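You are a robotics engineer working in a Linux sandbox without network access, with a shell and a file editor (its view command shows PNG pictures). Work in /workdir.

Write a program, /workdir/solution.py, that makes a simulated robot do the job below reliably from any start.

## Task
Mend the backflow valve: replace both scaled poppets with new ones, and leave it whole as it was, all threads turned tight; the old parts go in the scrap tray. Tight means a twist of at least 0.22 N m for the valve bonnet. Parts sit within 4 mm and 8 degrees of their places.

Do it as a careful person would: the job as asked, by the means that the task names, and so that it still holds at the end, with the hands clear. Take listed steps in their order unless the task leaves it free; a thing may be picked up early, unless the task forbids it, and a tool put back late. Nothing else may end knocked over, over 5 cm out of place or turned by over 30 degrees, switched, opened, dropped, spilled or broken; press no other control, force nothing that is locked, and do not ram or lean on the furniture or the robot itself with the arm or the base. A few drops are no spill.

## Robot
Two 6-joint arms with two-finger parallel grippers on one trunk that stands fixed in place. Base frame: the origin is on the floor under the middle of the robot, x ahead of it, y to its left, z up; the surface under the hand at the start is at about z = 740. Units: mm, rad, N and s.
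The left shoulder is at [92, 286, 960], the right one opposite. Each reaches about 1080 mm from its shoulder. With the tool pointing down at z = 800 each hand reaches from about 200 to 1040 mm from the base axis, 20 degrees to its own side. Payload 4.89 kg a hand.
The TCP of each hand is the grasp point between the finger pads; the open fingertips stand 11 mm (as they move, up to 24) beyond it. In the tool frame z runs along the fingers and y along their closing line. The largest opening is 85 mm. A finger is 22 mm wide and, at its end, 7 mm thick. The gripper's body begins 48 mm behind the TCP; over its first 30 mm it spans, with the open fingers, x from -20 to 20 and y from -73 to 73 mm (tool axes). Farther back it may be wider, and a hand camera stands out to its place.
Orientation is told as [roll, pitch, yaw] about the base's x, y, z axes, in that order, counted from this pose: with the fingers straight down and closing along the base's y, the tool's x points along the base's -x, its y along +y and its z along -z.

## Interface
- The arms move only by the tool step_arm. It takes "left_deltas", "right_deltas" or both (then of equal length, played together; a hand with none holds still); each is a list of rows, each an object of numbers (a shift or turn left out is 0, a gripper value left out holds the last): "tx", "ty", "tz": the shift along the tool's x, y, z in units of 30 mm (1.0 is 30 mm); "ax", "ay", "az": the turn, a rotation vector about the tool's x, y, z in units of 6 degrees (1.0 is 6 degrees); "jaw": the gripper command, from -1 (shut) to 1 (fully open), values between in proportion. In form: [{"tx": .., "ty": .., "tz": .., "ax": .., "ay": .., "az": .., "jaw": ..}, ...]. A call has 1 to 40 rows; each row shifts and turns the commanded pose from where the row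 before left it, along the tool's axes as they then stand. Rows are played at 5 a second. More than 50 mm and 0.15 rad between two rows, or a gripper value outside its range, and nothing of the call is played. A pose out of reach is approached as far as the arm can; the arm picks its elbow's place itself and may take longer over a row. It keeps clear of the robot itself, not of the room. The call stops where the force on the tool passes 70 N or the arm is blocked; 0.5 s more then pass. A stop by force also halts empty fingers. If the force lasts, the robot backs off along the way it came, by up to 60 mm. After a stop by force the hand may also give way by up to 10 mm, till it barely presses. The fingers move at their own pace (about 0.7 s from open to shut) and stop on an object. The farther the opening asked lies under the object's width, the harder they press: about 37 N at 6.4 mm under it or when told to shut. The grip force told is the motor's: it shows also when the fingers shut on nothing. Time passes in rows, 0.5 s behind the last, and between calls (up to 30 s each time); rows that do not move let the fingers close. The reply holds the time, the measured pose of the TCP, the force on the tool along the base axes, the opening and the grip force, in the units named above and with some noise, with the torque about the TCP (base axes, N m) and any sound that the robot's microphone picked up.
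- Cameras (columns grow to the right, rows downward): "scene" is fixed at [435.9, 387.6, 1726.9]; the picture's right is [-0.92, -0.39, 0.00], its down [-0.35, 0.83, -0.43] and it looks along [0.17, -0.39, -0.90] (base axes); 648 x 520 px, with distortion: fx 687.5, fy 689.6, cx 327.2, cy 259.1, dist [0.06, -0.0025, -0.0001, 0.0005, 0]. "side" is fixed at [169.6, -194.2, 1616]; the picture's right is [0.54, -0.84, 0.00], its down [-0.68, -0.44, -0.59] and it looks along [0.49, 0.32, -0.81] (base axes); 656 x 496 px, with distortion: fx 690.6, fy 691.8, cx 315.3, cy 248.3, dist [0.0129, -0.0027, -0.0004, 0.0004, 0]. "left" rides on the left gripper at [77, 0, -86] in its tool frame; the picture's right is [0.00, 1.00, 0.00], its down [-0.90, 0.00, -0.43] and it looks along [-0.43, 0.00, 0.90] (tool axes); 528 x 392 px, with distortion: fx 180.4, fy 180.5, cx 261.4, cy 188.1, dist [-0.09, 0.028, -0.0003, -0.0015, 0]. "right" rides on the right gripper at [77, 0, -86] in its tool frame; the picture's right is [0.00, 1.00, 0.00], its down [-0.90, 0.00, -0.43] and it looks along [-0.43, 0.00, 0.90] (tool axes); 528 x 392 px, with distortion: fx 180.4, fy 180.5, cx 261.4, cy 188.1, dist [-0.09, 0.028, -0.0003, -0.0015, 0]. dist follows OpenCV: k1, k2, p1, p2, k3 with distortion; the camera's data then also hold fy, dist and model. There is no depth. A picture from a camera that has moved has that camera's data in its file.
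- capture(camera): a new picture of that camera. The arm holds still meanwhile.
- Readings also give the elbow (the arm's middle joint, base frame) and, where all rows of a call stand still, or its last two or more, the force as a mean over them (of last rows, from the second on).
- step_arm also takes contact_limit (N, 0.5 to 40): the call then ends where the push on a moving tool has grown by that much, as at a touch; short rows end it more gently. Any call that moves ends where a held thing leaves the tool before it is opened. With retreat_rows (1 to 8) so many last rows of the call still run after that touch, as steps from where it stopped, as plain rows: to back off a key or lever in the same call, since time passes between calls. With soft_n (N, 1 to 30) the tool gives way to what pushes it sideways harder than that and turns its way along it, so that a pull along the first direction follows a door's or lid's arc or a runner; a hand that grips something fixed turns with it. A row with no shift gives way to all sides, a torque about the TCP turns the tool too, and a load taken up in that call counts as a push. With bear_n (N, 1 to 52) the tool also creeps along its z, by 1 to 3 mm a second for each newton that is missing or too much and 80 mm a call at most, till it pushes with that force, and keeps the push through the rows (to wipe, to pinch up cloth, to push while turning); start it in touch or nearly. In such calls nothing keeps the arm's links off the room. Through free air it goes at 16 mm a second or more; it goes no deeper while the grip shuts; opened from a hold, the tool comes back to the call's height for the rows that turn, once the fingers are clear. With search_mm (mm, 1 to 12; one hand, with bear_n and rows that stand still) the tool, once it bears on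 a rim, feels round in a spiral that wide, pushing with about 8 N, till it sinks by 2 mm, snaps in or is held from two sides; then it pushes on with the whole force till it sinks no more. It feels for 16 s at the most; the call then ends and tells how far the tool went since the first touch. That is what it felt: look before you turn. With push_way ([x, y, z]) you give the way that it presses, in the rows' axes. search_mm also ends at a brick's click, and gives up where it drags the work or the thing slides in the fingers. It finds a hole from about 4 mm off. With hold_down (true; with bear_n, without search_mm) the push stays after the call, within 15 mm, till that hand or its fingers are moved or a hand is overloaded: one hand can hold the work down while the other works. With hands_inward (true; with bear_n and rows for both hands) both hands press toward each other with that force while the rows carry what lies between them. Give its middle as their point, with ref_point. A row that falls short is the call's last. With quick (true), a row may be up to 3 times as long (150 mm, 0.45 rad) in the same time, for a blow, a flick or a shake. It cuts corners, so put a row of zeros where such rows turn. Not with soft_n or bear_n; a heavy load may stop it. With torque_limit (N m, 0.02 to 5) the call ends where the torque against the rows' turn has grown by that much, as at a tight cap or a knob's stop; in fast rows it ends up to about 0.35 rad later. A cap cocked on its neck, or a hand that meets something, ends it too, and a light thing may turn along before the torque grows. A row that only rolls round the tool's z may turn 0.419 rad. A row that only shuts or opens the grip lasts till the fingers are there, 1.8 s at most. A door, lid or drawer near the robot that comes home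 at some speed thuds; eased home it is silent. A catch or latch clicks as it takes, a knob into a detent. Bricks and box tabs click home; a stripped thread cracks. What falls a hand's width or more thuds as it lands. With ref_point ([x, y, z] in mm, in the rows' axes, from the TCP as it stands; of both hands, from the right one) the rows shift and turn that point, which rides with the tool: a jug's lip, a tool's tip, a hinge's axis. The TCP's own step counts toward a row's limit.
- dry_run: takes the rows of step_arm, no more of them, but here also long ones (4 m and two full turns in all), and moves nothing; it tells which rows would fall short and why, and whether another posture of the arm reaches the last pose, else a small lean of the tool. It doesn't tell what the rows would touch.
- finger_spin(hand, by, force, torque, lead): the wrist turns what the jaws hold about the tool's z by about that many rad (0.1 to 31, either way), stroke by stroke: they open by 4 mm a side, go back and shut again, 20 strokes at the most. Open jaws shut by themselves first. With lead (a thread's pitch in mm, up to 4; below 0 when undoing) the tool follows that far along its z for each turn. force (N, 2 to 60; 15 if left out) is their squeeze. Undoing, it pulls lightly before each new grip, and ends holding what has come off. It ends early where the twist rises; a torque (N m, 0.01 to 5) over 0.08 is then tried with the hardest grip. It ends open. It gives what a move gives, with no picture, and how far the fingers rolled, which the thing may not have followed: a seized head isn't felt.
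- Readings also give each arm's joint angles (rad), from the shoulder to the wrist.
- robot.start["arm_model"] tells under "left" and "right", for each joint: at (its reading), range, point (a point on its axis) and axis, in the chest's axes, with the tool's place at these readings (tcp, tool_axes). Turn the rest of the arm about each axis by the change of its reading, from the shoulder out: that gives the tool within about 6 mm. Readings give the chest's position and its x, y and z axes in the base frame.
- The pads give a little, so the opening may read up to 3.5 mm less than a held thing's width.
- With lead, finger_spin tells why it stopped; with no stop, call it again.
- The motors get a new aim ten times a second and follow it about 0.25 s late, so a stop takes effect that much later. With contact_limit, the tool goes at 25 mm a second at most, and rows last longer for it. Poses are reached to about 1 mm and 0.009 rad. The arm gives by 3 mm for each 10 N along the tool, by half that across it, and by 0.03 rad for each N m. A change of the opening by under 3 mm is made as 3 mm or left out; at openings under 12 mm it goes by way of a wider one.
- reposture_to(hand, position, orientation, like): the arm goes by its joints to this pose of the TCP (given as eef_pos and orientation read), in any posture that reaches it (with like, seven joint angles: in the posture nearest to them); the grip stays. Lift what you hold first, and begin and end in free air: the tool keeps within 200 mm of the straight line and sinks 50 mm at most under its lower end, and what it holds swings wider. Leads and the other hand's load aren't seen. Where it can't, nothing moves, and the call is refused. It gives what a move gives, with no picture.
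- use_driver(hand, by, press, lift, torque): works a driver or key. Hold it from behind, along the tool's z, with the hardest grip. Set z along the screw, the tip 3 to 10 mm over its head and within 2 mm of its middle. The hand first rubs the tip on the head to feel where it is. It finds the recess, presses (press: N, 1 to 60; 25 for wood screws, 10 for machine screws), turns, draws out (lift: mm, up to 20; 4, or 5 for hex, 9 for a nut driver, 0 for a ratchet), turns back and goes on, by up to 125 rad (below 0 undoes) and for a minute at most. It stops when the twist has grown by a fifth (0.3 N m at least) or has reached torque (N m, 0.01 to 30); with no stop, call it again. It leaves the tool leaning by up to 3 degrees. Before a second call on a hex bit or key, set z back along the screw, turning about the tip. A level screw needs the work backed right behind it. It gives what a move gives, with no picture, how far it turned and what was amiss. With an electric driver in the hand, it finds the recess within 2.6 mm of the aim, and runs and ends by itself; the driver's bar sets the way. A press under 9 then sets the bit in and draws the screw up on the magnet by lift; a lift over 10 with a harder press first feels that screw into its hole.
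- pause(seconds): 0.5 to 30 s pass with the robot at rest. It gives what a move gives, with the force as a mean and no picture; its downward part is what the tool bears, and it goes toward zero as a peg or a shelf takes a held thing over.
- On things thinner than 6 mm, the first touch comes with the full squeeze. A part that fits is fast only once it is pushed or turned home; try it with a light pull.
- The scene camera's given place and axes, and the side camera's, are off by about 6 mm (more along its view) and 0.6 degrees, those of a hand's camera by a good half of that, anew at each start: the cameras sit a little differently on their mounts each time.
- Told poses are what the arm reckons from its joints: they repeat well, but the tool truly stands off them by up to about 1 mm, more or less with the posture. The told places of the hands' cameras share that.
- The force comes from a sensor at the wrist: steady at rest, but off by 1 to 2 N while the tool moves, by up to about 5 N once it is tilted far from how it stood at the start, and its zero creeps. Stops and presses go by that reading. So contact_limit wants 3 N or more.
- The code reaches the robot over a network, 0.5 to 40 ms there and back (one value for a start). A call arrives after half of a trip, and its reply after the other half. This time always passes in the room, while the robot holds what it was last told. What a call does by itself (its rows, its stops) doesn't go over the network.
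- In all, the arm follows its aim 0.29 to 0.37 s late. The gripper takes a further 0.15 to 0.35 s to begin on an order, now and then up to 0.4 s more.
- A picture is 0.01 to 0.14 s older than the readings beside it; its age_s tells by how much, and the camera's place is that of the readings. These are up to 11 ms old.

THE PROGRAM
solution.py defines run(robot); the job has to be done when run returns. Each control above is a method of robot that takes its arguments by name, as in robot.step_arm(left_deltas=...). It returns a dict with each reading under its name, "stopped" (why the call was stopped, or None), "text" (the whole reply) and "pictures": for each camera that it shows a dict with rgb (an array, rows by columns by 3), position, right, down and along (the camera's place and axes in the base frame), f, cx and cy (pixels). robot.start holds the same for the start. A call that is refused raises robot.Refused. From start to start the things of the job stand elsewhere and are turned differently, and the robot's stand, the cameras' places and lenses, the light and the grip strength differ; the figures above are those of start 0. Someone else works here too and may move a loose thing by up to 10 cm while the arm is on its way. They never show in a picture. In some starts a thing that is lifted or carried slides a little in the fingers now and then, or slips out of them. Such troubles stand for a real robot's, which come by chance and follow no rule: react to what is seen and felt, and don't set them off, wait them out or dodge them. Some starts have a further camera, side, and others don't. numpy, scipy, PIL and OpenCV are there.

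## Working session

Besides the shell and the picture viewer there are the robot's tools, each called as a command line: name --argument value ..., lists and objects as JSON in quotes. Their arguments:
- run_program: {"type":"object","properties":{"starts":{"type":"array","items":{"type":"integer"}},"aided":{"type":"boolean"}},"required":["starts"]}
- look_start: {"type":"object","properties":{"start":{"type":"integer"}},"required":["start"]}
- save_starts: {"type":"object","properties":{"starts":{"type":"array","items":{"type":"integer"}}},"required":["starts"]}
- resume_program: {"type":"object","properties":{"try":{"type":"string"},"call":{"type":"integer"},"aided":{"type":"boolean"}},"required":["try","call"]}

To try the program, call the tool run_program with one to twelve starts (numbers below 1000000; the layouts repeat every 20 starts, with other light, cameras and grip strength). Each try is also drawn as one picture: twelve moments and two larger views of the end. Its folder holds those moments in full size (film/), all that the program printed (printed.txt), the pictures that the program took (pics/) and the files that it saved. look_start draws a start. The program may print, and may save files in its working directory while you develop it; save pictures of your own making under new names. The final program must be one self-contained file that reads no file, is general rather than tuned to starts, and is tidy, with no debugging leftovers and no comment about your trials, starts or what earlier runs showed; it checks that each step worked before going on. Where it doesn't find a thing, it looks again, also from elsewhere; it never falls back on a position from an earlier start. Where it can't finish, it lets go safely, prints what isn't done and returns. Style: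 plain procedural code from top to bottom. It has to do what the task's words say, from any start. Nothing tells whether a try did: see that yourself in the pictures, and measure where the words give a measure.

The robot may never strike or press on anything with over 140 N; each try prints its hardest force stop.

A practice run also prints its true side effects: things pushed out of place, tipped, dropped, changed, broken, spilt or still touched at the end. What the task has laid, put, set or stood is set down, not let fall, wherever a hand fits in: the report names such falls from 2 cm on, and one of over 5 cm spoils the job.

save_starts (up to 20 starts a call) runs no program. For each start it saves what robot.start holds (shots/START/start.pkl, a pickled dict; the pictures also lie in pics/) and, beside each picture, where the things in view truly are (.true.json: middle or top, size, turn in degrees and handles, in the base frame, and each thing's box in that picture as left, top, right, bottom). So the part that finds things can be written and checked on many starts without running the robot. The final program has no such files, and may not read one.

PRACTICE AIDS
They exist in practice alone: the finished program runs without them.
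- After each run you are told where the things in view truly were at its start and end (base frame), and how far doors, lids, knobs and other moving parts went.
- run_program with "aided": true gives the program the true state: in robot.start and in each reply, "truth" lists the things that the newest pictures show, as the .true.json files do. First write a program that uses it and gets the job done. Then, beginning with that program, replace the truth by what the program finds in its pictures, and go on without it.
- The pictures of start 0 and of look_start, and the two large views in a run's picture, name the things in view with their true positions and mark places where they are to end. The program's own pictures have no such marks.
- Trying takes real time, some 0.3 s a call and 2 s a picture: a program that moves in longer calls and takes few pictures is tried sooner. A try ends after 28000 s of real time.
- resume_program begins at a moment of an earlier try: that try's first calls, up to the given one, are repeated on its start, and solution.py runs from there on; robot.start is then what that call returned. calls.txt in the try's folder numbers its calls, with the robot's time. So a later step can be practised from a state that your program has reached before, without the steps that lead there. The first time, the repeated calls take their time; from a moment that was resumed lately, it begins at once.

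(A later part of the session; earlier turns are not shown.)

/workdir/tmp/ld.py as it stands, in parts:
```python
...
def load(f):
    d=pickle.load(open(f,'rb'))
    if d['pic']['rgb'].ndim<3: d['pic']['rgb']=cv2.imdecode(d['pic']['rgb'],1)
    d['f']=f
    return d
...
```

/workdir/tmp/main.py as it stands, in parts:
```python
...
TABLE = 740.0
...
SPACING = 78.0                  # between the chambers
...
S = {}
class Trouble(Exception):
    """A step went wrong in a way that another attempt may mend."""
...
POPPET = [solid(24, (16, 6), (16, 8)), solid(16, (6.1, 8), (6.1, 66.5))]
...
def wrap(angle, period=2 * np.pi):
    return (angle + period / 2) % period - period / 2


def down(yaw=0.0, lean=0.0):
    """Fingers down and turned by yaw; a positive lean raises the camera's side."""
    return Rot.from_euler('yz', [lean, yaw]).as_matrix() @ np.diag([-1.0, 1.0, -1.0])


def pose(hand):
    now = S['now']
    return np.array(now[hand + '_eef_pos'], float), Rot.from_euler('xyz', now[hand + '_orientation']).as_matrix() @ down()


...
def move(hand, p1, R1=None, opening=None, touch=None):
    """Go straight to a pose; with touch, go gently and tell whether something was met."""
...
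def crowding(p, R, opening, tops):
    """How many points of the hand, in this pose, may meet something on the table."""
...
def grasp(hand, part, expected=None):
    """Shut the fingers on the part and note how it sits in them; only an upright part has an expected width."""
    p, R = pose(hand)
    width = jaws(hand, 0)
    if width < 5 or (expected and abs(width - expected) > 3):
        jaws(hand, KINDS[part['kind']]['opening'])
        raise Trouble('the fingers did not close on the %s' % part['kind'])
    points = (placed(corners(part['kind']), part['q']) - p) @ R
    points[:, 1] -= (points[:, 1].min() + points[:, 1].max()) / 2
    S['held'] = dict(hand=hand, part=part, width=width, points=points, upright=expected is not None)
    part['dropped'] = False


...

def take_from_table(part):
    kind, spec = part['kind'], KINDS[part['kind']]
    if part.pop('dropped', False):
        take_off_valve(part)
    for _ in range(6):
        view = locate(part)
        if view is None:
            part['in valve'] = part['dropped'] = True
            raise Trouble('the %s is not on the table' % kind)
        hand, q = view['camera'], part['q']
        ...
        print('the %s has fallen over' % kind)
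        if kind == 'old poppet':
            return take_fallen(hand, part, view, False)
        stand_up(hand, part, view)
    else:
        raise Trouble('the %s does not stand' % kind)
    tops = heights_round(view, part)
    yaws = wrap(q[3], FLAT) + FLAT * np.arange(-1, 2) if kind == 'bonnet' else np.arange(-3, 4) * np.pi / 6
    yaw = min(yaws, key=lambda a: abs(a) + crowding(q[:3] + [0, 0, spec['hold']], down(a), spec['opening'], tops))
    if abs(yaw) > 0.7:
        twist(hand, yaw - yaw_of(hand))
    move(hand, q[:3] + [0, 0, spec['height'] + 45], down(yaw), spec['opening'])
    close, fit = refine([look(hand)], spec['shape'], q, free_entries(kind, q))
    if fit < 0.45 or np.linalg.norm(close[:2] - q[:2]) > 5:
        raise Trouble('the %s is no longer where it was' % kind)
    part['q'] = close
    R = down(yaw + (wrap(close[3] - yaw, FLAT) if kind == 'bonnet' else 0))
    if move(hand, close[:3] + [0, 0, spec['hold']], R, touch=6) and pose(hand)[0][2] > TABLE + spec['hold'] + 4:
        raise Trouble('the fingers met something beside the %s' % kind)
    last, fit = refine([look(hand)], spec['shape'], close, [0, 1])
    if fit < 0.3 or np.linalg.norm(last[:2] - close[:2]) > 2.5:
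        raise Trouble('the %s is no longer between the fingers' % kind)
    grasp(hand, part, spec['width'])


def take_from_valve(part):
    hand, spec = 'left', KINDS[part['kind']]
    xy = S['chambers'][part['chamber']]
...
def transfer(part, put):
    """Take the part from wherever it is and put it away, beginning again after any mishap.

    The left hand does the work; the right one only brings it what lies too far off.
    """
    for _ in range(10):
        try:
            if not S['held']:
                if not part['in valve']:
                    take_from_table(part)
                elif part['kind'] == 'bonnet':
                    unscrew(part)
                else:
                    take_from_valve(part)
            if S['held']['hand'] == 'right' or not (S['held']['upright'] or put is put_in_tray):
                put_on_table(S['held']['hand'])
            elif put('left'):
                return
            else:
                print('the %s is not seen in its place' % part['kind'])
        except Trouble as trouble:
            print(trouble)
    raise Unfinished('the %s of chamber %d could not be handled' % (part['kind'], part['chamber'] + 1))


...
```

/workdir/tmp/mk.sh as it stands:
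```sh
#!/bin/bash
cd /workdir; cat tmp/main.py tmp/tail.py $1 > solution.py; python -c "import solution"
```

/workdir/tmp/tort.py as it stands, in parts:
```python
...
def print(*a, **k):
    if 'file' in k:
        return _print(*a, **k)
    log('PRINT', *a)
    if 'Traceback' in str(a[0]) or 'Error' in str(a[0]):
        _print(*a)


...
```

```bash
cd /workdir && ls -d runs/*start18 runs/*start118 runs/*start138 2>/dev/null; for d in runs/*start18; do echo $d; cat $d/printed.txt; grep -n -B8 -A12 "GRASP new poppet 1" $d/log.txt | cut -c1-200 | head -40; done
python3 - <<'E'
import json,glob,numpy as np
for s in range(100,120):
    f=glob.glob(f'/workdir/shots/{s}/pics/*scene.true.json')[0]
    d=json.load(open(f))
    items=d if isinstance(d,list) else d.get('things',d)
    b=[np.array(i['centre'][:2]) for i in items if i['name']=='valve bonnet']
    if len(b)<2: print(s,'?'); continue
    c=(b[0]+b[1])/2; a=(b[0]-b[1]); a/=np.linalg.norm(a); a*=np.sign(a[1]); n=np.array([a[1],-a[0]])
    print(s%20, np.round(c), [(round((np.array(i['centre'][:2])-c)@a),round((np.array(i['centre'][:2])-c)@n)) for i in items if i['name']=='poppet'], 'tray',[(round((np.array(i['centre'][:2])-c)@a),round((np.array(i['centre'][:2])-c)@n)) for i in items if i['name']=='scrap tray'])
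E
```

```text
runs/013_start18
runs/014_start18
runs/013_start18
the new poppet did not go home
bonnet 1 is tight at 0.52 N m
the bonnet did not turn home
the bonnet is not on its neck
the bonnet is not on the table
the bonnet does not sit true on its neck
the bonnet did not come down on its neck
the bonnet does not sit true on its neck
bonnet 2 is tight at 0.56 N m
the valve is mended
clock 1039.0 cpu 18 pics 133
329-#266 take_from_table r 395.2 p [664.9, -196.4, 927.8] o [-0.002, 0.0, -1.047] j 1.192 F [0.1, 0.7, 0.6] T 0.0 w 35.6 | 
330-#267 take_from_table r 396.7 p [665.2, -196.2, 853.2] o [-0.002, 0.0, -1.046] j 1.19 F [0.6, -0.1, 1.0] T 0.01 w 35.6 | 
331-#268 PIC 56 right take_from_table
332-   fit [ 665.7 -196.1  740. ] [0. 0. 0.] 0.74
333-#269 take_from_table r 399.9 p [665.6, -195.8, 806.1] o [-0.002, 0.0, -1.046] j 1.19 F [0.0, 0.1, 1.2] T 0.01 w 35.6 | 
334-#270 PIC 57 right take_from_table
335-   fit [ 665.5 -195.7  740. ] [0. 0. 0.] 0.76
336-#271 take_from_table>grasp r 401.4 p [664.4, -198.6, 806.0] o [-0.009, -0.005, -1.042] j 1.187 F [-3.6, -7.3, 2.1] T 0.1 w 11.6 | 
337:   GRASP new poppet 1 11.6 [-0.4 -0.  47.2]
338-#272 put_in_valve>travel r 403.1 p [666.4, -195.6, 928.4] o [-0.002, 0.0, -1.045] j 1.192 F [-0.2, -0.3, 0.3] T -0.02 w 11.6 | 
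339-#273 put_in_valve>travel r 404.4 p [666.3, -195.6, 928.1] o [0.0, 0.0, -0.005] j 0.152 F [0.2, 0.1, 0.4] T -0.02 w 11.6 | 
340-#274 put_in_valve>travel r 406.5 p [644.5, 14.7, 927.8] o [0.0, 0.0, 0.002] j 0.454 F [0.1, 0.0, 0.7] T 0.0 w 11.6 | 
341-#275 put_in_valve>travel r 407.8 p [644.5, 14.3, 886.3] o [0.0, 0.0, 0.002] j 0.452 F [0.2, 0.2, 1.1] T 0.01 w 11.6 | 
342-#276 put_in_valve r 408.9 p [644.6, 14.5, 885.0] o [0.0, 0.0, 0.002] j 0.452 F [-0.1, 0.0, 1.6] T 0.0 w 11.6 | stopped in row 3 (right hand): touch; .. the row's line, as far along as the tool got
343-#277 put_in_valve r 420.0 p [643.5, 14.9, 859.9] o [-0.012, 0.016, -0.03] j 0.485 F [0.2, -0.1, 1.3] T 0.01 w 11.6 | the right tool went since the first touch: [-1.1, 0.7, -25.3] / stopped in row 
344-#278 put_in_valve r 420.9 p [643.6, 14.8, 860.8] o [-0.012, 0.016, -0.03] j 0.485 F [-0.2, -0.4, 0.6] T 0.0 w 11.6 | 
345-#279 put_in_valve r 422.0 p [643.4, 14.6, 859.6] o [-0.009, 0.014, -0.023] j 0.478 F [-0.2, -1.4, 0.9] T 0.0 w 11.6 | stopped in row 3 (right hand): touch; .. the row's line, as far along as the t
346-#280 put_in_valve r 439.3 p [642.4, 16.2, 858.9] o [-0.012, 0.011, 0.024] j 0.436 F [0.9, -4.0, 6.1] T 0.05 w 11.9 | the right tool went since the first touch: [-0.7, 1.6, -1.0]
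347-#281 put_in_valve r 440.1 p [642.3, 16.3, 859.0] o [-0.012, 0.005, 0.007] j 0.454 F [0.6, -3.5, 3.9] T 0.03 w 11.9 | 
348-#282 put_in_valve r 441.1 p [642.6, 17.1, 858.7] o [-0.019, 0.003, 0.009] j 0.456 F [1.5, -2.6, 2.0] T 0.02 w 11.9 | stopped in row 2 (right hand): touch; .. the row's line, as far along as the to
349-#283 put_in_valve r 442.6 p [642.4, 18.7, 927.8] o [-0.007, 0.007, 0.0] j 0.463 F [0.5, 0.3, 0.6] T -0.01 w 11.9 | 
--
366-   SIGHT new poppet 1 (array([505.9, -74.8, 740. ]), array([0., 0., 0.]), 'truth-d [0.1 0.8] z 774.0 tilt 0 yaw -162.0')
367-#297 take_from_table l 463.2 p [507.4, -73.7, 852.6] o [0.0, 0.0, 0.002] j 0.634 F [0.0, -0.1, 0.2] T 0.02 w 35.6 | 
368-#298 PIC 61 left take_from_table
369-   fit [506.2 -74.5 740. ] [0. 0. 0.] 0.97
370-#299 take_from_table l 466.4 p [507.5, -73.8, 806.4] o [0.0, 0.0, 0.002] j 0.634 F [0.0, -0.2, 0.4] T 0.02 w 35.6 | 
371-#300 PIC 62 left take_from_table
372-   fit [506.6 -74.1 740. ] [0. 0. 0.] 1.0
373-#301 take_from_table>grasp l 468.0 p [507.4, -73.8, 806.3] o [0.0, 0.0, 0.002] j 0.634 F [0.1, -0.2, 0.2] T 0.02 w 11.9 | 
374:   GRASP new poppet 1 11.9 [ 1.3 -0.  47.5]
375-#302 put_in_valve>travel l 469.7 p [507.3, -73.7, 928.5] o [0.0, 0.0, 0.002] j 0.634 F [-0.3, 0.0, -0.8] T 0.0 w 11.9 | 
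376-#303 put_in_valve>travel l 471.6 p [647.7, 14.0, 928.4] o [0.0, 0.0, 0.002] j 0.417 F [-0.5, -0.3, -0.4] T 0.02 w 11.9 | 
377-#304 put_in_valve>travel l 472.8 p [647.4, 14.3, 886.5] o [0.0, 0.0, 0.002] j 0.417 F [-0.4, 0.2, -0.3] T 0.02 w 11.9 | 
378-#305 put_in_valve l 475.8 p [647.3, 14.2, 850.2] o [0.0, 0.0, 0.002] j 0.417 F [0.2, 0.1, 0.0] T 0.01 w 11.9 | stopped in row 11 (left hand): touch; .. the row's line, as far along as the tool got
379-#306 put_in_valve>release l 477.3 p [647.3, 14.2, 850.2] o [0.0, 0.0, 0.002] j 0.417 F [0.1, 0.0, 0.4] T 0.01 w 35.6 | 
380-#307 put_in_valve l 478.8 p [646.5, 14.5, 896.9] o [0.0, 0.0, 0.002] j 0.417 F [-0.3, -0.1, -0.7] T -0.01 w 35.6 | 
381-#308 PIC 63 left put_in_valve
382-   fit [647.1  13.7 784. ] [0. 0. 0.] 1.0
383-   shows 1.0
runs/014_start18
the new poppet did not go home
the bonnet slipped out of the fingers
bonnet 1 is tight at 0.57 N m
the bonnet slipped out of the fingers
the hexagon of the bonnet is not seen
bonnet 2 is tight at 0.57 N m
the valve is mended
clock 826.2 cpu 12 pics 81
298-#248 take_from_table l 384.0 p [665.1, -196.5, 940.3] o [-0.003, 0.0, -1.042] j -0.405 F [-0.4, 0.7, -0.2] T 0.0 w 35.6 | 
299-#249 take_from_table l 385.4 p [665.6, -196.6, 852.4] o [-0.003, 0.0, -1.051] j -0.412 F [-0.1, 0.2, 0.2] T 0.01 w 35.6 | 
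300-#250 PIC 41 left take_from_table
301-   fit [ 665.3 -196.6  740. ] [0. 0. 0.] 0.75
302-#251 take_from_table l 388.6 p [665.5, -197.0, 806.3] o [-0.003, 0.0, -1.051] j -0.412 F [-0.3, 0.4, 0.1] T 0.01 w 35.6 | 
303-#252 PIC 42 left take_from_table
304-   fit [ 665.5 -196.6  740. ] [0. 0. 0.] 0.72
305-#253 take_from_table>grasp l 390.2 p [664.0, -199.0, 806.7] o [-0.007, -0.004, -1.051] j -0.41 F [-2.9, -5.0, 0.1] T 0.09 w 11.6 | 
306:   GRASP new poppet 1 11.6 [ 0.4 -0.  47.4]
307-#254 put_in_valve>travel l 391.9 p [665.1, -197.1, 940.1] o [-0.003, 0.0, -1.051] j -0.412 F [-0.3, 0.4, -0.6] T 0.0 w 11.6 | 
308-#255 put_in_valve>travel l 393.2 p [665.0, -197.0, 940.4] o [-0.004, 0.002, -0.002] j 0.637 F [-0.4, 0.5, -0.7] T 0.0 w 11.6 | 
309-#256 put_in_valve>travel l 395.2 p [646.2, 13.5, 940.7] o [-0.004, 0.002, 0.0] j 0.415 F [-0.3, 0.2, -0.7] T 0.01 w 11.6 | 
310-#257 put_in_valve>travel l 396.5 p [646.4, 13.4, 898.4] o [-0.004, 0.002, -0.002] j 0.415 F [-0.1, 0.1, -0.1] T 0.01 w 11.6 | 
311-#258 put_in_valve l 397.4 p [646.2, 13.2, 894.2] o [-0.004, 0.002, -0.002] j 0.415 F [-0.8, -0.1, -0.1] T 0.0 w 11.6 | 
312-#259 put_in_valve l 399.2 p [646.1, 13.3, 879.7] o [-0.004, 0.002, 0.0] j 0.415 F [-0.4, 0.2, 0.9] T 0.01 w 11.6 | stopped in row 6 (left hand): touch; .. the row's line, as far along as the tool 
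313-#260 put_in_valve l 413.9 p [638.2, 12.3, 855.3] o [0.014, 0.035, 0.017] j 0.44 F [-0.6, -0.1, 0.6] T 0.01 w 11.6 | the left tool went since the first touch: [-7.6, -1.1, -24.5] / stopped in row 3
314-#261 put_in_valve l 414.8 p [637.7, 12.7, 856.9] o [0.003, 0.003, 0.009] j 0.433 F [-3.0, 1.3, -2.1] T 0.01 w 11.6 | 
315-#262 put_in_valve l 415.8 p [637.5, 12.7, 856.4] o [0.0, -0.004, 0.009] j 0.433 F [-0.6, 0.1, -0.4] T -0.01 w 11.6 | stopped in row 2 (left hand): touch; .. the row's line, as far along as the too
316-#263 put_in_valve l 417.3 p [637.6, 12.7, 940.7] o [0.0, -0.004, 0.009] j 0.433 F [-0.2, -0.2, -0.6] T -0.01 w 11.6 | 
317-#264 put_in_valve>put_on_table>travel l 419.2 p [593.9, 162.0, 940.4] o [0.0, -0.005, 0.004] j 0.225 F [0.1, -0.4, -0.4] T -0.01 w 11.6 | 
318-#265 PIC 43 left put_in_valve>put_on_table
--
331-   SIGHT new poppet 1 (array([572.8, 161.7, 740. ]), array([0., 0., 0.]), 'truth-d [-0.8  0.3] z 774.0 tilt 0 yaw -168.0')
332-#275 take_from_table l 431.2 p [573.1, 161.7, 852.8] o [0.0, 0.0, 0.0] j 0.23 F [-0.2, 0.7, 0.1] T 0.01 w 35.6 | 
333-#276 PIC 46 left take_from_table
334-   fit [573.1 161.5 740. ] [0. 0. 0.] 1.0
335-#277 take_from_table l 434.4 p [573.2, 161.6, 806.1] o [0.0, 0.0, 0.0] j 0.23 F [-0.4, 0.1, -0.1] T 0.01 w 35.6 | 
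336-#278 PIC 47 left take_from_table
337-   fit [573.  161.8 740. ] [0. 0. 0.] 1.0
338-#279 take_from_table>grasp l 436.0 p [573.1, 161.6, 806.0] o [0.0, 0.0, 0.0] j 0.232 F [-0.3, 0.1, -0.1] T 0.02 w 11.6 | 
339:   GRASP new poppet 1 11.6 [ 0.1  0.  47.2]
340-#280 put_in_valve>travel l 437.7 p [572.9, 161.7, 940.2] o [0.0, 0.0, 0.0] j 0.232 F [-0.5, 0.4, -0.6] T -0.01 w 11.6 | 
341-#281 put_in_valve>travel l 439.5 p [646.2, 13.7, 940.3] o [0.0, 0.0, 0.0] j 0.417 F [-0.5, 0.3, -0.3] T 0.02 w 11.6 | 
342-#282 put_in_valve>travel l 440.8 p [646.1, 13.6, 898.1] o [0.0, 0.0, 0.0] j 0.417 F [-0.3, 0.1, -0.4] T 0.01 w 11.6 | 
343-#283 put_in_valve l 441.7 p [646.2, 13.7, 893.9] o [0.0, 0.0, 0.0] j 0.417 F [-0.6, 0.2, -0.1] T 0.01 w 11.6 | 
344-#284 put_in_valve l 445.1 p [645.3, 13.9, 850.1] o [0.0, 0.0, 0.0] j 0.417 F [0.5, 0.1, -0.1] T 0.01 w 11.6 | stopped in row 13 (left hand): touch; .. the row's line, as far along as the tool got
345-#285 put_in_valve>release l 446.6 p [645.2, 13.8, 850.1] o [0.0, 0.0, 0.0] j 0.417 F [0.3, 0.0, -0.3] T 0.02 w 35.6 | 
346-#286 put_in_valve l 448.1 p [645.6, 13.8, 896.6] o [0.0, 0.0, 0.0] j 0.417 F [0.1, 0.4, -0.6] T 0.0 w 35.6 | 
347-#287 PIC 48 left put_in_valve
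348-   fit [646.   13.6 784. ] [0. 0. 0.] 0.89
0 [595.  75.] [(-160, 138), (-288, 40)] tray [(300, 40)]
1 [595. -75.] [(-34, -90), (-341, 181)] tray [(300, 40)]
2 [695.  25.] [(-202, -162), (-213, -70)] tray [(300, 40)]
3 [695. -25.] [(-258, 65), (-272, -59)] tray [(300, 40)]
4 [595.  25.] [(-287, 8), (-274, -136)] tray [(300, 40)]
5 [695. -75.] [(-288, -76), (47, 105)] tray [(300, 40)]
6 [695.  75.] [(-87, -146), (-281, -7)] tray [(300, 40)]
7 [595. -25.] [(-63, 152), (-188, -103)] tray [(300, 40)]
8 [595. -75.] [(-63, 178), (-77, -205)] tray [(300, 40)]
9 [645.  75.] [(37, 104), (-116, 109)] tray [(300, 40)]
10 [695.  25.] [(-402, -95), (-188, 21)] tray [(300, 40)]
11 [645. -25.] [(-293, -42), (-147, 127)] tray [(300, 40)]
12 [595. -75.] [(-413, 26), (-200, -207)] tray [(300, 40)]
13 [645. -25.] [(-39, -91), (-333, -92)] tray [(300, 40)]
14 [695. -75.] [(-48, -150), (-88, -88)] tray [(300, 40)]
15 [595. -75.] [(-184, -111), (-282, -12)] tray [(300, 40)]
16 [745. -75.] [(-35, -119), (-229, 21)] tray [(300, 40)]
17 [645. -75.] [(-95, -97), (-196, -133)] tray [(300, 40)]
18 [645. -25.] [(-155, -81), (-171, 20)] tray [(300, 40)]
19 [695. -75.] [(38, -128), (-78, -91)] tray [(300, 40)]
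```

```bash
cd /workdir && cp tmp/main.py tmp/main_024.py && python3 - <<'E'
s=open('tmp/main.py').read()
s=s.replace('''def take_from_table(part):
''','''def way_from_pipe(q):
    """The direction in which a poppet must be drawn out if its foot stands under the pipe, else zeros."""
    first, second = S['chambers']
    offset, along = q[:2] - (first + second) / 2, (second - first) / SPACING
    away = offset - along * np.clip(offset @ along, -160, 160)
    return away / np.linalg.norm(away) * (np.linalg.norm(away) < 38)


def take_from_table(part):
''')
s=s.replace('''    yaw = min(yaws, key=lambda a: abs(a) + crowding(q[:3] + [0, 0, spec['hold']], down(a), spec['opening'], tops))
    if abs(yaw) > 0.7:
''','''    yaw = min(yaws, key=lambda a: abs(a) + crowding(q[:3] + [0, 0, spec['hold']], down(a), spec['opening'], tops))
    away = way_from_pipe(q) * (spec['shape'] is POPPET)
    if away.any():
        yaw = wrap(np.arctan2(away[1], away[0]), np.pi)        # the fingers' edge toward the pipe
    if abs(yaw) > 0.7:
''')
s=s.replace('''    if move(hand, close[:3] + [0, 0, spec['hold']], R, touch=6) and pose(hand)[0][2] > TABLE + spec['hold'] + 4:
''','''    if move(hand, close[:3] + [*(5 * away), spec['hold']], R, touch=6) and pose(hand)[0][2] > TABLE + spec['hold'] + 4:
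''')
s=s.replace('''        raise Trouble('the %s is no longer between the fingers' % kind)
    grasp(hand, part, spec['width'])
''','''        raise Trouble('the %s is no longer between the fingers' % kind)
    grasp(hand, part, spec['width'])
    if away.any():
        move(hand, S['aim'][hand][0] + [*(25 * away), 4], touch=10)
        S['held']['upright'] = False        # it is held off centre, so it is set down and taken anew
''')
s=s.replace("only an upright part has an expected width.","only a part that stands has an expected width.")
s=s.replace("upright=expected is not None","centred=expected is not None").replace("S['held']['upright']","S['held']['centred']")
s=s.replace("# it is held off centre, so it is set down and taken anew","# so it is set down and taken anew")
open('tmp/main.py','w').write(s)
E
diff tmp/main_024.py tmp/main.py; grep -n "upright'\]" tmp/tail.py tmp/drop.py tmp/tort.py; bash tmp/mk.sh; python3 -c "import solution"
```

```text
752c752
<     """Shut the fingers on the part and note how it sits in them; only an upright part has an expected width."""
---
>     """Shut the fingers on the part and note how it sits in them; only a part that stands has an expected width."""
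760c760
<     S['held'] = dict(hand=hand, part=part, width=width, points=points, upright=expected is not None)
---
>     S['held'] = dict(hand=hand, part=part, width=width, points=points, centred=expected is not None)
919a920,927
> def way_from_pipe(q):
>     """The direction in which a poppet must be drawn out if its foot stands under the pipe, else zeros."""
>     first, second = S['chambers']
>     offset, along = q[:2] - (first + second) / 2, (second - first) / SPACING
>     away = offset - along * np.clip(offset @ along, -160, 160)
>     return away / np.linalg.norm(away) * (np.linalg.norm(away) < 38)
> 
> 
940a949,951
>     away = way_from_pipe(q) * (spec['shape'] is POPPET)
>     if away.any():
>         yaw = wrap(np.arctan2(away[1], away[0]), np.pi)        # the fingers' edge toward the pipe
949c960
<     if move(hand, close[:3] + [0, 0, spec['hold']], R, touch=6) and pose(hand)[0][2] > TABLE + spec['hold'] + 4:
---
>     if move(hand, close[:3] + [*(5 * away), spec['hold']], R, touch=6) and pose(hand)[0][2] > TABLE + spec['hold'] + 4:
954a966,968
>     if away.any():
>         move(hand, S['aim'][hand][0] + [*(25 * away), 4], touch=10)
>         S['held']['centred'] = False        # so it is set down and taken anew
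1201c1215
<             if S['held']['hand'] == 'right' or not (S['held']['upright'] or put is put_in_tray):
---
>             if S['held']['hand'] == 'right' or not (S['held']['centred'] or put is put_in_tray):
```

run_program --starts '[238,258,230,278]'

```text
start 238: the program ran to its end; ended at 811 s after 515 calls; force stops 0; side effects: none; picture: runs/025_start238/film.png
truly, at the start (base frame, mm): poppet middle [564.0, -180.0, 774.0], turned -13.0 degrees; poppet middle [665.0, -196.0, 774.0], turned 133.0 degrees; valve bonnet middle [645.0, 14.0, 831.0], turned -90.0 degrees; valve bonnet middle [645.0, -64.0, 831.0], turned -90.0 degrees; scrap top [685.0, 275.0, 744.0], turned -90.0 degrees; scrap tray middle [685.0, 275.0, 752.0], turned -90.0 degrees
truly, at the end (base frame, mm): valve spring middle [646.0, 14.0, 812.0], turned -90.0 degrees; spring retainer middle [645.0, 14.0, 838.0], turned -89.0 degrees; valve spring middle [646.0, -65.0, 812.0], turned -91.0 degrees; spring retainer middle [646.0, -65.0, 838.0], turned -89.0 degrees; valve bonnet middle [645.0, 14.0, 831.0], turned -151.0 degrees; valve bonnet middle [645.0, -64.0, 831.0], turned -152.0 degrees; scaled poppet middle [676.0, 301.0, 778.0], turned -90.0 degrees; scaled poppet middle [648.0, 254.0, 778.0], turned -90.0 degrees; scrap top [685.0, 275.0, 744.0], turned -90.0 degrees; scrap tray middle [685.0, 275.0, 752.0], turned -90.0 degrees
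bonnet 1 is tight at 0.60 N m
bonnet 2 is tight at 0.60 N m
the valve is mended
clock 810.7 cpu 13 pics 92

start 258: the program ran to its end; ended at 806 s after 486 calls; force stops 0; side effects: none; picture: runs/025_start258/film.png
truly, at the start (base frame, mm): poppet middle [564.0, -180.0, 774.0], turned -13.0 degrees; poppet middle [665.0, -196.0, 774.0], turned 133.0 degrees; valve bonnet middle [645.0, 14.0, 831.0], turned -90.0 degrees; valve bonnet middle [645.0, -64.0, 831.0], turned -90.0 degrees; scrap top [685.0, 275.0, 744.0], turned -90.0 degrees; scrap tray middle [685.0, 275.0, 752.0], turned -90.0 degrees
truly, at the end (base frame, mm): poppet middle [646.0, -65.0, 818.0], turned -13.0 degrees; poppet middle [645.0, 14.0, 818.0], turned 164.0 degrees; valve bonnet middle [645.0, 14.0, 831.0], turned -91.0 degrees; valve bonnet middle [645.0, -64.0, 831.0], turned -91.0 degrees; scaled poppet middle [700.0, 286.0, 778.0], turned -90.0 degrees; scaled poppet middle [649.0, 254.0, 778.0], turned -90.0 degrees; scrap top [685.0, 275.0, 744.0], turned -90.0 degrees; scrap tray middle [685.0, 275.0, 752.0], turned -90.0 degrees
bonnet 1 is tight at 0.55 N m
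the bonnet slipped out of the fingers
bonnet 2 is tight at 0.51 N m
the valve is mended
clock 806.3 cpu 11 pics 79

start 230: the program ran to its end; ended at 903 s after 580 calls; force stops 0; side effects: none; picture: runs/025_start230/film.png
truly, at the start (base frame, mm): poppet middle [600.0, -377.0, 774.0], turned -142.0 degrees; poppet middle [716.0, -163.0, 774.0], turned -138.0 degrees; valve bonnet middle [695.0, 64.0, 831.0], turned -90.0 degrees; valve bonnet middle [695.0, -14.0, 831.0], turned -90.0 degrees; scrap top [735.0, 325.0, 744.0], turned -90.0 degrees; scrap tray middle [735.0, 325.0, 752.0], turned -90.0 degrees
truly, at the end (base frame, mm): poppet middle [696.0, 64.0, 818.0], turned -142.0 degrees; poppet middle [695.0, -15.0, 818.0], turned -82.0 degrees; valve bonnet middle [695.0, 64.0, 831.0], turned -152.0 degrees; valve bonnet middle [695.0, -14.0, 831.0], turned -152.0 degrees; scaled poppet middle [756.0, 305.0, 778.0], turned -90.0 degrees; scaled poppet middle [696.0, 301.0, 778.0], turned -90.0 degrees; scrap top [735.0, 325.0, 744.0], turned -90.0 degrees; scrap tray middle [735.0, 325.0, 752.0], turned -90.0 degrees
the spring slipped out of the fingers
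the spring did not go home
the spring did not go home
bonnet 1 is tight at 0.59 N m
the bonnet is no longer where it was
bonnet 2 is tight at 0.56 N m
the valve is mended
clock 903.1 cpu 15 pics 101

start 278: the program ran to its end; ended at 849 s after 514 calls; force stops 0; side effects: none; picture: runs/025_start278/film.png
truly, at the start (base frame, mm): poppet middle [564.0, -180.0, 774.0], turned -13.0 degrees; poppet middle [665.0, -196.0, 774.0], turned 133.0 degrees; valve bonnet middle [645.0, 14.0, 831.0], turned -90.0 degrees; valve bonnet middle [645.0, -64.0, 831.0], turned -90.0 degrees; scrap top [685.0, 275.0, 744.0], turned -90.0 degrees; scrap tray middle [685.0, 275.0, 752.0], turned -90.0 degrees
truly, at the end (base frame, mm): poppet middle [645.0, -64.0, 818.0], turned -13.0 degrees; poppet middle [645.0, 14.0, 818.0], turned 166.0 degrees; valve bonnet middle [645.0, 14.0, 831.0], turned -91.0 degrees; valve bonnet middle [645.0, -64.0, 831.0], turned -47.0 degrees; scaled poppet middle [695.0, 294.0, 778.0], turned -90.0 degrees; scaled poppet middle [648.0, 255.0, 778.0], turned -90.0 degrees; scrap top [685.0, 275.0, 744.0], turned -90.0 degrees; scrap tray middle [685.0, 275.0, 752.0], turned -90.0 degrees
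the bonnet slipped out of the fingers
the fingers slipped round the hexagon
bonnet 1 is tight at 0.54 N m
bonnet 2 is tight at 0.58 N m
the valve is mended
clock 849.0 cpu 11 pics 77
```

```bash
cd /workdir; for s in 238 258 278; do echo == $s; grep -n -B7 -A5 -m1 "GRASP new poppet 1" runs/025_start$s/log.txt | cut -c1-190; done
```

```text
== 238
374-#308 take_from_table l 464.9 p [666.4, -196.8, 854.0] o [0.0, 0.004, -0.492] j 0.147 F [0.3, -0.2, 0.2] T 0.03 w 35.6 | 
375-#309 PIC 61 left take_from_table
376-   fit [ 665.7 -196.3  740. ] [0. 0. 0.] 0.74
377-#310 take_from_table l 468.0 p [669.7, -198.8, 807.1] o [0.0, 0.004, -0.49] j 0.147 F [0.2, -0.3, 0.2] T 0.03 w 35.6 | 
378-#311 PIC 62 left take_from_table
379-   fit [ 666.2 -196.2  740. ] [0. 0. 0.] 0.77
380-#312 take_from_table>grasp l 469.6 p [669.8, -198.7, 807.0] o [0.0, 0.004, -0.49] j 0.147 F [0.6, -0.4, 0.4] T 0.03 w 12.1 | 
381:   GRASP new poppet 1 12.1 [ 4.5 -0.  48.3]
382-#313 take_from_table l 471.6 p [692.6, -210.4, 811.5] o [0.0, 0.004, -0.49] j 0.143 F [0.2, 0.1, -0.3] T 0.01 w 12.1 | 
383-#314 put_on_table>travel l 473.3 p [692.3, -210.7, 941.3] o [0.0, 0.004, -0.49] j 0.143 F [0.4, -0.1, -0.4] T 0.01 w 12.1 | 
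384-#315 put_on_table>travel l 475.1 p [554.3, -210.6, 940.9] o [0.0, -0.002, -0.49] j 0.248 F [0.6, -0.1, -0.7] T 0.01 w 12.1 | 
385-#316 put_on_table>travel l 478.0 p [554.2, 150.4, 940.5] o [0.0, -0.002, -0.49] j -0.23 F [0.9, -0.3, -0.3] T 0.03 w 12.1 | 
386-#317 put_on_table>travel l 479.4 p [590.3, 150.1, 940.6] o [0.0, 0.0, -0.004] j 0.241 F [0.3, -0.2, -0.4] T 0.01 w 12.1 | 
== 258
316-#266 take_from_table l 428.8 p [664.6, -196.7, 852.5] o [0.0, 0.003, -0.515] j 0.126 F [0.2, 0.3, -0.1] T 0.0 w 35.7 | 
317-#267 PIC 43 left take_from_table
318-   fit [ 664.5 -196.2  740. ] [0. 0. 0.] 0.81
319-#268 take_from_table l 432.0 p [668.2, -198.9, 806.2] o [0.0, 0.001, -0.513] j 0.126 F [-0.5, -0.5, -0.1] T -0.01 w 35.7 | 
320-#269 PIC 44 left take_from_table
321-   fit [ 664.6 -196.2  740. ] [0. 0. 0.] 0.76
322-#270 take_from_table>grasp l 433.6 p [668.1, -199.0, 806.2] o [0.0, 0.001, -0.513] j 0.126 F [-0.2, -0.6, -0.2] T 0.0 w 12.2 | 
323:   GRASP new poppet 1 12.2 [ 4.5 -0.  47.3]
324-#271 take_from_table l 435.7 p [690.3, -211.5, 810.0] o [0.0, 0.001, -0.513] j 0.122 F [-1.2, 0.5, -0.8] T -0.01 w 12.2 | 
325-#272 put_on_table>travel l 437.4 p [690.5, -211.6, 939.9] o [0.0, 0.001, -0.513] j 0.122 F [0.0, -0.1, -1.0] T -0.02 w 12.2 | 
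326-#273 put_on_table>travel l 439.4 p [554.2, -211.6, 940.7] o [0.0, 0.0, -0.513] j 0.225 F [0.0, -0.5, -0.6] T -0.02 w 12.2 | 
327-#274 put_on_table>travel l 442.3 p [390.1, 121.9, 940.0] o [-0.002, 0.0, 0.004] j 0.431 F [0.4, -0.4, -0.5] T -0.01 w 12.2 | 
328-#275 PIC 45 left put_on_table
== 278
366-#306 take_from_table l 486.8 p [665.2, -196.8, 853.2] o [0.0, 0.003, -0.518] j 0.12 F [-0.4, 0.4, 0.2] T 0.02 w 34.8 | 
367-#307 PIC 46 left take_from_table
368-   fit [ 665.7 -196.2  740. ] [0. 0. 0.] 0.76
369-#308 take_from_table l 489.9 p [669.2, -198.8, 806.3] o [0.0, 0.003, -0.518] j 0.12 F [0.0, 0.3, 0.1] T 0.02 w 34.8 | 
370-#309 PIC 47 left take_from_table
371-   fit [ 665.5 -195.9  740. ] [0. 0. 0.] 0.74
372-#310 take_from_table>grasp l 491.6 p [669.0, -198.9, 806.1] o [0.0, 0.003, -0.518] j 0.12 F [-0.1, 0.0, 0.2] T 0.01 w 12.0 | 
373:   GRASP new poppet 1 12.0 [ 4.2 -0.  47.4]
374-#311 take_from_table l 493.7 p [691.1, -211.2, 810.2] o [0.0, 0.003, -0.518] j 0.117 F [-0.4, 0.6, -0.3] T 0.0 w 12.0 | 
375-#312 put_on_table>travel l 495.4 p [691.5, -211.3, 940.0] o [0.0, 0.003, -0.518] j 0.117 F [-0.2, 0.6, -0.6] T -0.01 w 12.0 | 
376-#313 put_on_table>travel l 497.3 p [553.5, -211.5, 940.1] o [0.0, 0.003, -0.517] j 0.222 F [-0.3, 0.0, -0.2] T -0.01 w 12.0 | 
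377-#314 put_on_table>travel l 500.2 p [554.1, 165.6, 940.5] o [0.0, 0.003, -0.518] j -0.284 F [-0.2, 0.0, -0.2] T 0.0 w 12.0 | 
378-#315 put_on_table>travel l 501.8 p [594.6, 165.5, 941.2] o [0.004, 0.003, -0.005] j 0.211 F [-0.3, 0.2, -0.6] T -0.01 w 12.0 | 
```

```bash
cd /workdir && grep -n "PRINT" runs/025_start230/log.txt runs/025_start278/log.txt; n=$(grep -n -m1 "PRINT the spring slipped" runs/025_start230/log.txt | cut -d: -f1); sed -n "$((n-6)),$((n+100))p" runs/025_start230/log.txt | cut -c1-200
```

```text
runs/025_start230/log.txt:424:PRINT the spring slipped out of the fingers
runs/025_start230/log.txt:457:PRINT the spring did not go home
runs/025_start230/log.txt:488:PRINT the spring did not go home
runs/025_start230/log.txt:644:PRINT bonnet 1 is tight at 0.59 N m
runs/025_start230/log.txt:653:PRINT the bonnet is no longer where it was
runs/025_start230/log.txt:717:PRINT bonnet 2 is tight at 0.56 N m
runs/025_start230/log.txt:718:PRINT the valve is mended
runs/025_start230/log.txt:722:PRINT clock 903.1 cpu 15 pics 101
runs/025_start278/log.txt:169:PRINT the bonnet slipped out of the fingers
runs/025_start278/log.txt:190:PRINT the fingers slipped round the hexagon
runs/025_start278/log.txt:568:PRINT bonnet 1 is tight at 0.54 N m
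runs/025_start278/log.txt:629:PRINT bonnet 2 is tight at 0.58 N m
runs/025_start278/log.txt:630:PRINT the valve is mended
runs/025_start278/log.txt:634:PRINT clock 849.0 cpu 11 pics 77
#345 PIC 64 left take_from_table
   fit [478.7   2.3 740. ] [0. 0. 0.] 0.83
#346 take_from_table>grasp l 515.9 p [479.3, 1.8, 787.6] o [0.0, 0.0, 0.0] j 0.555 F [0.4, 0.4, 0.9] T 0.01 w 20.3 | 
   GRASP spring 0 20.3 [ 0.3  0.  28.7]
#347 put_in_valve>travel l 517.1 p [479.0, 2.1, 909.2] o [-0.002, 0.0, 0.0] j 0.555 F [0.4, 0.4, -0.1] T 0.0 w 0.0 | stopped in row 4 (left hand): the held thing left the tool; the commanded pose is n
#348 put_in_valve>travel>lose l 520.6 p [479.1, 2.0, 909.2] o [0.0, 0.0, 0.0] j 0.555 F [0.4, 0.4, -0.4] T 0.0 w 0.0 | 
PRINT the spring slipped out of the fingers
#349 take_from_table>locate>travel l 521.9 p [479.3, 2.1, 940.0] o [0.0, 0.0, 0.0] j 0.555 F [-0.3, 0.5, -0.3] T 0.01 w 0.0 | 
#350 take_from_table>locate>travel l 522.7 p [479.4, 2.1, 939.8] o [0.0, 0.0, 0.0] j 0.555 F [-0.3, 0.2, -0.4] T 0.01 w 0.0 | 
#351 PIC 65 left take_from_table>locate
   SIGHT spring 0 (array([479.3,   2.6, 740. ]), array([0., 0., 0.]), '')
#352 take_from_table l 524.6 p [479.3, 2.4, 825.2] o [0.0, 0.002, 0.0] j 0.555 F [0.4, 0.2, 0.9] T 0.03 w 39.9 | 
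#353 PIC 66 left take_from_table
   fit [479.4   2.3 740. ] [0. 0. 0.] 0.8
#354 take_from_table l 527.4 p [479.6, 2.5, 788.2] o [0.0, 0.002, 0.0] j 0.555 F [-0.1, 0.7, 0.9] T 0.02 w 39.9 | 
#355 PIC 67 left take_from_table
   fit [479.5   2.4 740. ] [0. 0. 0.] 0.82
#356 take_from_table>grasp l 528.9 p [479.6, 2.6, 788.3] o [0.0, 0.002, 0.0] j 0.555 F [-0.1, 1.0, 0.7] T 0.03 w 19.6 | 
   GRASP spring 0 19.6 [ 0.2  0.  29.4]
#357 put_in_valve>travel l 530.7 p [479.3, 2.5, 940.2] o [0.0, 0.002, 0.0] j 0.555 F [0.2, 0.0, -0.2] T -0.01 w 19.6 | 
#358 put_in_valve>travel l 532.4 p [605.7, -13.6, 940.5] o [0.0, 0.002, 0.0] j 0.478 F [-0.6, 0.6, 0.3] T 0.01 w 19.6 | 
#359 put_in_valve>travel l 533.8 p [696.4, -13.6, 940.4] o [0.0, 0.002, 0.0] j 0.422 F [-0.4, 1.2, 0.2] T 0.02 w 19.6 | 
#360 put_in_valve>travel l 535.1 p [696.3, -13.4, 916.9] o [0.0, 0.002, 0.0] j 0.422 F [-0.3, 0.3, 0.4] T 0.01 w 19.6 | 
#361 put_in_valve l 535.9 p [696.3, -13.5, 912.1] o [0.0, 0.002, 0.0] j 0.422 F [0.2, -0.1, 0.0] T 0.0 w 19.6 | 
#362 put_in_valve l 542.2 p [696.1, -13.4, 837.1] o [0.0, 0.0, 0.0] j 0.422 F [-0.1, 0.1, 0.7] T 0.01 w 19.6 | 
#363 put_in_valve l 543.8 p [695.6, -13.1, 941.5] o [0.0, 0.002, 0.0] j 0.424 F [0.0, 0.4, -0.6] T 0.02 w 19.6 | 
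#364 put_in_valve>put_on_table>travel l 545.3 p [606.0, -13.4, 940.9] o [0.0, 0.002, 0.0] j 0.478 F [0.6, 0.2, -0.2] T 0.0 w 19.6 | 
#365 put_in_valve>put_on_table>travel l 546.2 p [605.4, -17.7, 940.7] o [0.0, 0.002, 0.0] j 0.483 F [0.3, 0.7, 0.0] T 0.01 w 19.6 | 
#366 put_in_valve>put_on_table>travel l 547.0 p [610.1, -18.3, 940.0] o [0.0, 0.002, 0.0] j 0.482 F [-0.3, 0.4, 0.0] T 0.0 w 19.6 | 
#367 PIC 68 left put_in_valve>put_on_table
   shows 1.0
#368 put_in_valve>put_on_table l 548.3 p [580.5, -18.0, 939.9] o [0.0, 0.002, 0.0] j 0.501 F [0.2, 0.1, 0.4] T 0.0 w 19.6 | 
#369 put_in_valve>put_on_table l 550.0 p [580.4, -18.0, 810.0] o [0.001, -0.005, 0.0] j 0.503 F [-0.3, 0.2, -0.1] T 0.02 w 19.6 | 
#370 put_in_valve>put_on_table l 553.0 p [580.2, -17.8, 785.2] o [0.001, -0.005, 0.0] j 0.503 F [0.1, -0.2, 1.1] T 0.02 w 19.6 | stopped in row 12 (left hand): touch; .. the row's line, as far along a
#371 put_in_valve>put_on_table>release l 554.2 p [580.2, -17.8, 785.1] o [0.001, -0.005, 0.0] j 0.503 F [-0.2, 0.0, 0.7] T 0.02 w 40.2 | 
#372 put_in_valve>put_on_table l 555.5 p [580.0, -17.9, 830.4] o [0.001, -0.005, 0.0] j 0.503 F [-0.4, 0.3, -0.6] T -0.01 w 40.2 | 
#373 put_in_valve>put_on_table l 557.1 p [580.2, -18.0, 939.6] o [0.001, -0.005, 0.0] j 0.503 F [-0.1, -0.1, -0.7] T -0.03 w 40.2 | 
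#374 PIC 69 left put_in_valve>put_on_table
   SIGHT spring 0 (array([580.3, -16.8, 740. ]), array([0., 0., 0.]), '')
PRINT the spring did not go home
#375 take_from_table>locate>travel l 558.2 p [580.3, -16.6, 939.7] o [0.001, -0.005, 0.0] j 0.501 F [0.0, -0.1, 0.0] T -0.01 w 40.2 | 
#376 PIC 70 left take_from_table>locate
   SIGHT spring 0 (array([580.5, -17.2, 740. ]), array([0., 0., 0.]), '')
#377 take_from_table l 560.1 p [580.8, -16.8, 824.5] o [0.001, -0.005, 0.0] j 0.501 F [0.4, 0.3, 1.1] T 0.0 w 40.2 | 
#378 PIC 71 left take_from_table
   fit [580.2 -17.2 740. ] [0. 0. 0.] 0.93
#379 take_from_table l 562.8 p [580.7, -16.8, 787.7] o [0.001, -0.005, 0.0] j 0.501 F [0.5, 0.0, 0.4] T 0.0 w 40.2 | 
#380 PIC 72 left take_from_table
   fit [580.2 -17.  740. ] [0. 0. 0.] 0.77
#381 take_from_table>grasp l 564.2 p [580.7, -16.8, 787.9] o [0.001, -0.005, 0.0] j 0.501 F [0.4, 0.2, 0.7] T 0.01 w 19.2 | 
   GRASP spring 0 19.2 [ 0.6 -0.  28.9]
#382 put_in_valve>travel l 566.0 p [581.2, -17.1, 940.1] o [0.001, -0.005, 0.0] j 0.501 F [0.1, 0.3, 0.1] T -0.02 w 19.2 | 
#383 put_in_valve>travel l 567.3 p [605.7, -13.5, 939.6] o [0.001, -0.003, 0.0] j 0.48 F [-0.1, 0.3, 0.3] T 0.01 w 19.2 | 
#384 put_in_valve>travel l 568.9 p [696.5, -13.0, 940.0] o [0.002, 0.0, 0.0] j 0.424 F [-0.6, 0.4, 0.9] T -0.01 w 19.2 | 
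#385 put_in_valve>travel l 570.2 p [696.6, -13.2, 916.0] o [0.002, -0.002, 0.0] j 0.424 F [-0.1, 0.3, 0.2] T 0.03 w 19.2 | 
#386 put_in_valve l 571.0 p [695.7, -13.8, 911.7] o [0.002, 0.0, 0.0] j 0.424 F [0.2, 0.6, 0.6] T 0.01 w 19.2 | 
#387 put_in_valve l 576.9 p [696.0, -13.8, 845.0] o [0.002, -0.002, 0.0] j 0.424 F [-0.1, 0.5, 1.5] T 0.01 w 19.2 | stopped in row 26 (left hand): touch; .. the row's line, as far along as the tool go
#388 put_in_valve l 578.5 p [696.1, -13.6, 940.1] o [0.002, -0.002, 0.0] j 0.424 F [0.3, 0.6, -1.2] T -0.01 w 19.2 | 
#389 put_in_valve>put_on_table>travel l 580.2 p [606.3, -13.4, 940.0] o [0.002, -0.002, 0.0] j 0.478 F [0.9, 0.3, -0.4] T 0.0 w 19.2 | 
#390 put_in_valve>put_on_table>travel l 581.8 p [505.6, 13.6, 940.6] o [0.002, -0.002, 0.0] j 0.517 F [0.8, -0.1, 0.2] T -0.02 w 19.2 | 
#391 PIC 73 left put_in_valve>put_on_table
   shows 1.0
#392 put_in_valve>put_on_table l 583.1 p [475.9, 13.7, 940.1] o [0.002, -0.002, 0.0] j 0.543 F [0.7, 0.1, -0.2] T 0.0 w 19.2 | 
#393 put_in_valve>put_on_table l 584.8 p [476.6, 13.5, 809.4] o [0.002, -0.002, 0.0] j 0.543 F [0.2, 0.4, 0.2] T 0.0 w 19.2 | 
#394 put_in_valve>put_on_table l 587.1 p [476.5, 13.7, 792.8] o [0.002, -0.002, 0.0] j 0.543 F [0.3, 1.0, 1.2] T 0.01 w 19.2 | stopped in row 9 (left hand): touch; .. the row's line, as far along as t
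#395 put_in_valve>put_on_table>release l 588.4 p [476.5, 13.7, 792.8] o [0.002, -0.002, 0.0] j 0.543 F [-0.1, 0.7, 0.5] T 0.01 w 40.2 | 
#396 put_in_valve>put_on_table l 589.6 p [476.6, 13.7, 838.0] o [0.002, -0.002, 0.0] j 0.543 F [0.1, 0.2, -0.7] T 0.0 w 40.2 | 
#397 put_in_valve>put_on_table l 591.3 p [476.8, 13.7, 940.0] o [0.002, -0.002, 0.0] j 0.543 F [0.1, 0.4, -0.4] T -0.02 w 40.2 | 
#398 PIC 74 left put_in_valve>put_on_table
   SIGHT spring 0 (array([475.7,  14.5, 740. ]), array([0., 0., 0.]), '')
PRINT the spring did not go home
#399 take_from_table>locate>travel l 592.4 p [475.4, 15.0, 939.8] o [0.002, -0.002, 0.0] j 0.541 F [0.4, 0.3, 0.2] T -0.01 w 40.2 | 
#400 PIC 75 left take_from_table>locate
   SIGHT spring 0 (array([474.8,  14.4, 740. ]), array([0., 0., 0.]), '')
#401 take_from_table l 594.3 p [474.5, 14.1, 825.2] o [0.002, -0.002, 0.0] j 0.543 F [0.0, 0.6, 0.4] T 0.02 w 40.2 | 
#402 PIC 76 left take_from_table
   fit [475.1  13.9 740. ] [0. 0. 0.] 0.83
#403 take_from_table l 597.1 p [474.4, 13.9, 788.0] o [0.002, -0.002, 0.0] j 0.543 F [-0.1, 0.1, 0.4] T 0.0 w 40.2 | 
#404 PIC 77 left take_from_table
   fit [475.8  13.9 740. ] [0. 0. 0.] 0.93
#405 take_from_table>grasp l 598.6 p [474.4, 14.0, 788.0] o [-0.002, 0.004, 0.0] j 0.541 F [-0.2, 0.1, 0.5] T 0.02 w 19.2 | 
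   GRASP spring 0 19.2 [-0.7 -0.  29.2]
#406 put_in_valve>travel l 600.5 p [474.8, 14.7, 940.1] o [-0.002, 0.004, 0.0] j 0.539 F [-0.2, 0.2, -0.7] T 0.0 w 19.2 | 
#407 put_in_valve>travel l 602.1 p [606.1, -13.1, 939.5] o [-0.002, 0.004, 0.0] j 0.476 F [-0.1, 0.1, -0.4] T 0.01 w 19.2 | 
#408 put_in_valve>travel l 603.6 p [694.6, -13.4, 940.2] o [-0.002, 0.004, 0.0] j 0.422 F [-0.2, 0.7, -0.4] T -0.01 w 19.2 | 
#409 put_in_valve>travel l 604.8 p [694.8, -13.6, 915.4] o [-0.002, 0.004, 0.0] j 0.422 F [-0.4, 0.2, 0.3] T 0.0 w 19.2 | 
#410 put_in_valve l 605.7 p [694.6, -13.3, 912.5] o [-0.002, 0.004, 0.0] j 0.422 F [0.5, 0.6, 0.4] T 0.02 w 19.2 | 
#411 put_in_valve l 611.9 p [695.4, -13.8, 840.1] o [-0.003, 0.004, 0.0] j 0.424 F [0.4, 0.1, 1.2] T 0.01 w 19.2 | stopped in row 28 (left hand): touch; .. the row's line, as far along as the tool got
#412 put_in_valve>release l 613.3 p [695.4, -13.8, 840.1] o [-0.003, 0.004, 0.0] j 0.424 F [0.4, 0.2, 0.5] T 0.02 w 40.2 | 
#413 put_in_valve l 614.8 p [695.8, -13.2, 896.6] o [-0.003, 0.004, 0.0] j 0.422 F [0.3, 0.1, -0.5] T -0.01 w 40.2 | 
#414 PIC 78 left put_in_valve
   fit [695.4 -13.7 784. ] [0. 0. 0.] 0.81
   shows 1.0
   INVALVE True [array([-0.1, -0.4]), array([ 0.2, -0.1])]
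#415 take_from_table>locate>travel l 616.1 p [695.5, -13.3, 940.1] o [-0.003, 0.004, 0.0] j 0.422 F [0.1, -0.2, -0.4] T 0.0 w 40.2 | 
#416 take_from_table>locate>travel l 618.8 p [507.7, 246.3, 939.5] o [-0.003, 0.004, 0.0] j 0.087 F [0.0, 0.5, 0.6] T 0.01 w 40.2 | 
#417 PIC 79 left take_from_table>locate
   SIGHT spring 1 (array([507.6, 246.5, 740. ]), array([0., 0., 0.]), '')
#418 take_from_table l 620.6 p [507.8, 246.4, 824.6] o [0.002, -0.002, 0.0] j 0.089 F [0.2, 0.2, 0.2] T 0.01 w 40.2 | 
#419 PIC 80 left take_from_table
   fit [508.1 246.  740. ] [0. 0. 0.] 0.87
#420 take_from_table l 623.3 p [507.5, 246.1, 787.4] o [0.002, -0.002, 0.0] j 0.089 F [-0.2, 0.4, 0.5] T 0.0 w 40.2 | 
#421 PIC 81 left take_from_table
   fit [508. 246. 740.] [0. 0. 0.] 0.86
#422 take_from_table>grasp l 624.8 p [507.7, 246.3, 787.4] o [0.002, -0.002, 0.0] j 0.089 F [-0.1, 0.5, 0.9] T 0.01 w 20.3 | 
   GRASP spring 1 20.3 [-0.5 -0.  28.6]
#423 put_in_valve>travel l 626.7 p [507.3, 246.2, 939.5] o [0.002, -0.002, 0.0] j 0.089 F [0.2, 0.6, -0.4] T -0.02 w 20.3 | 
```

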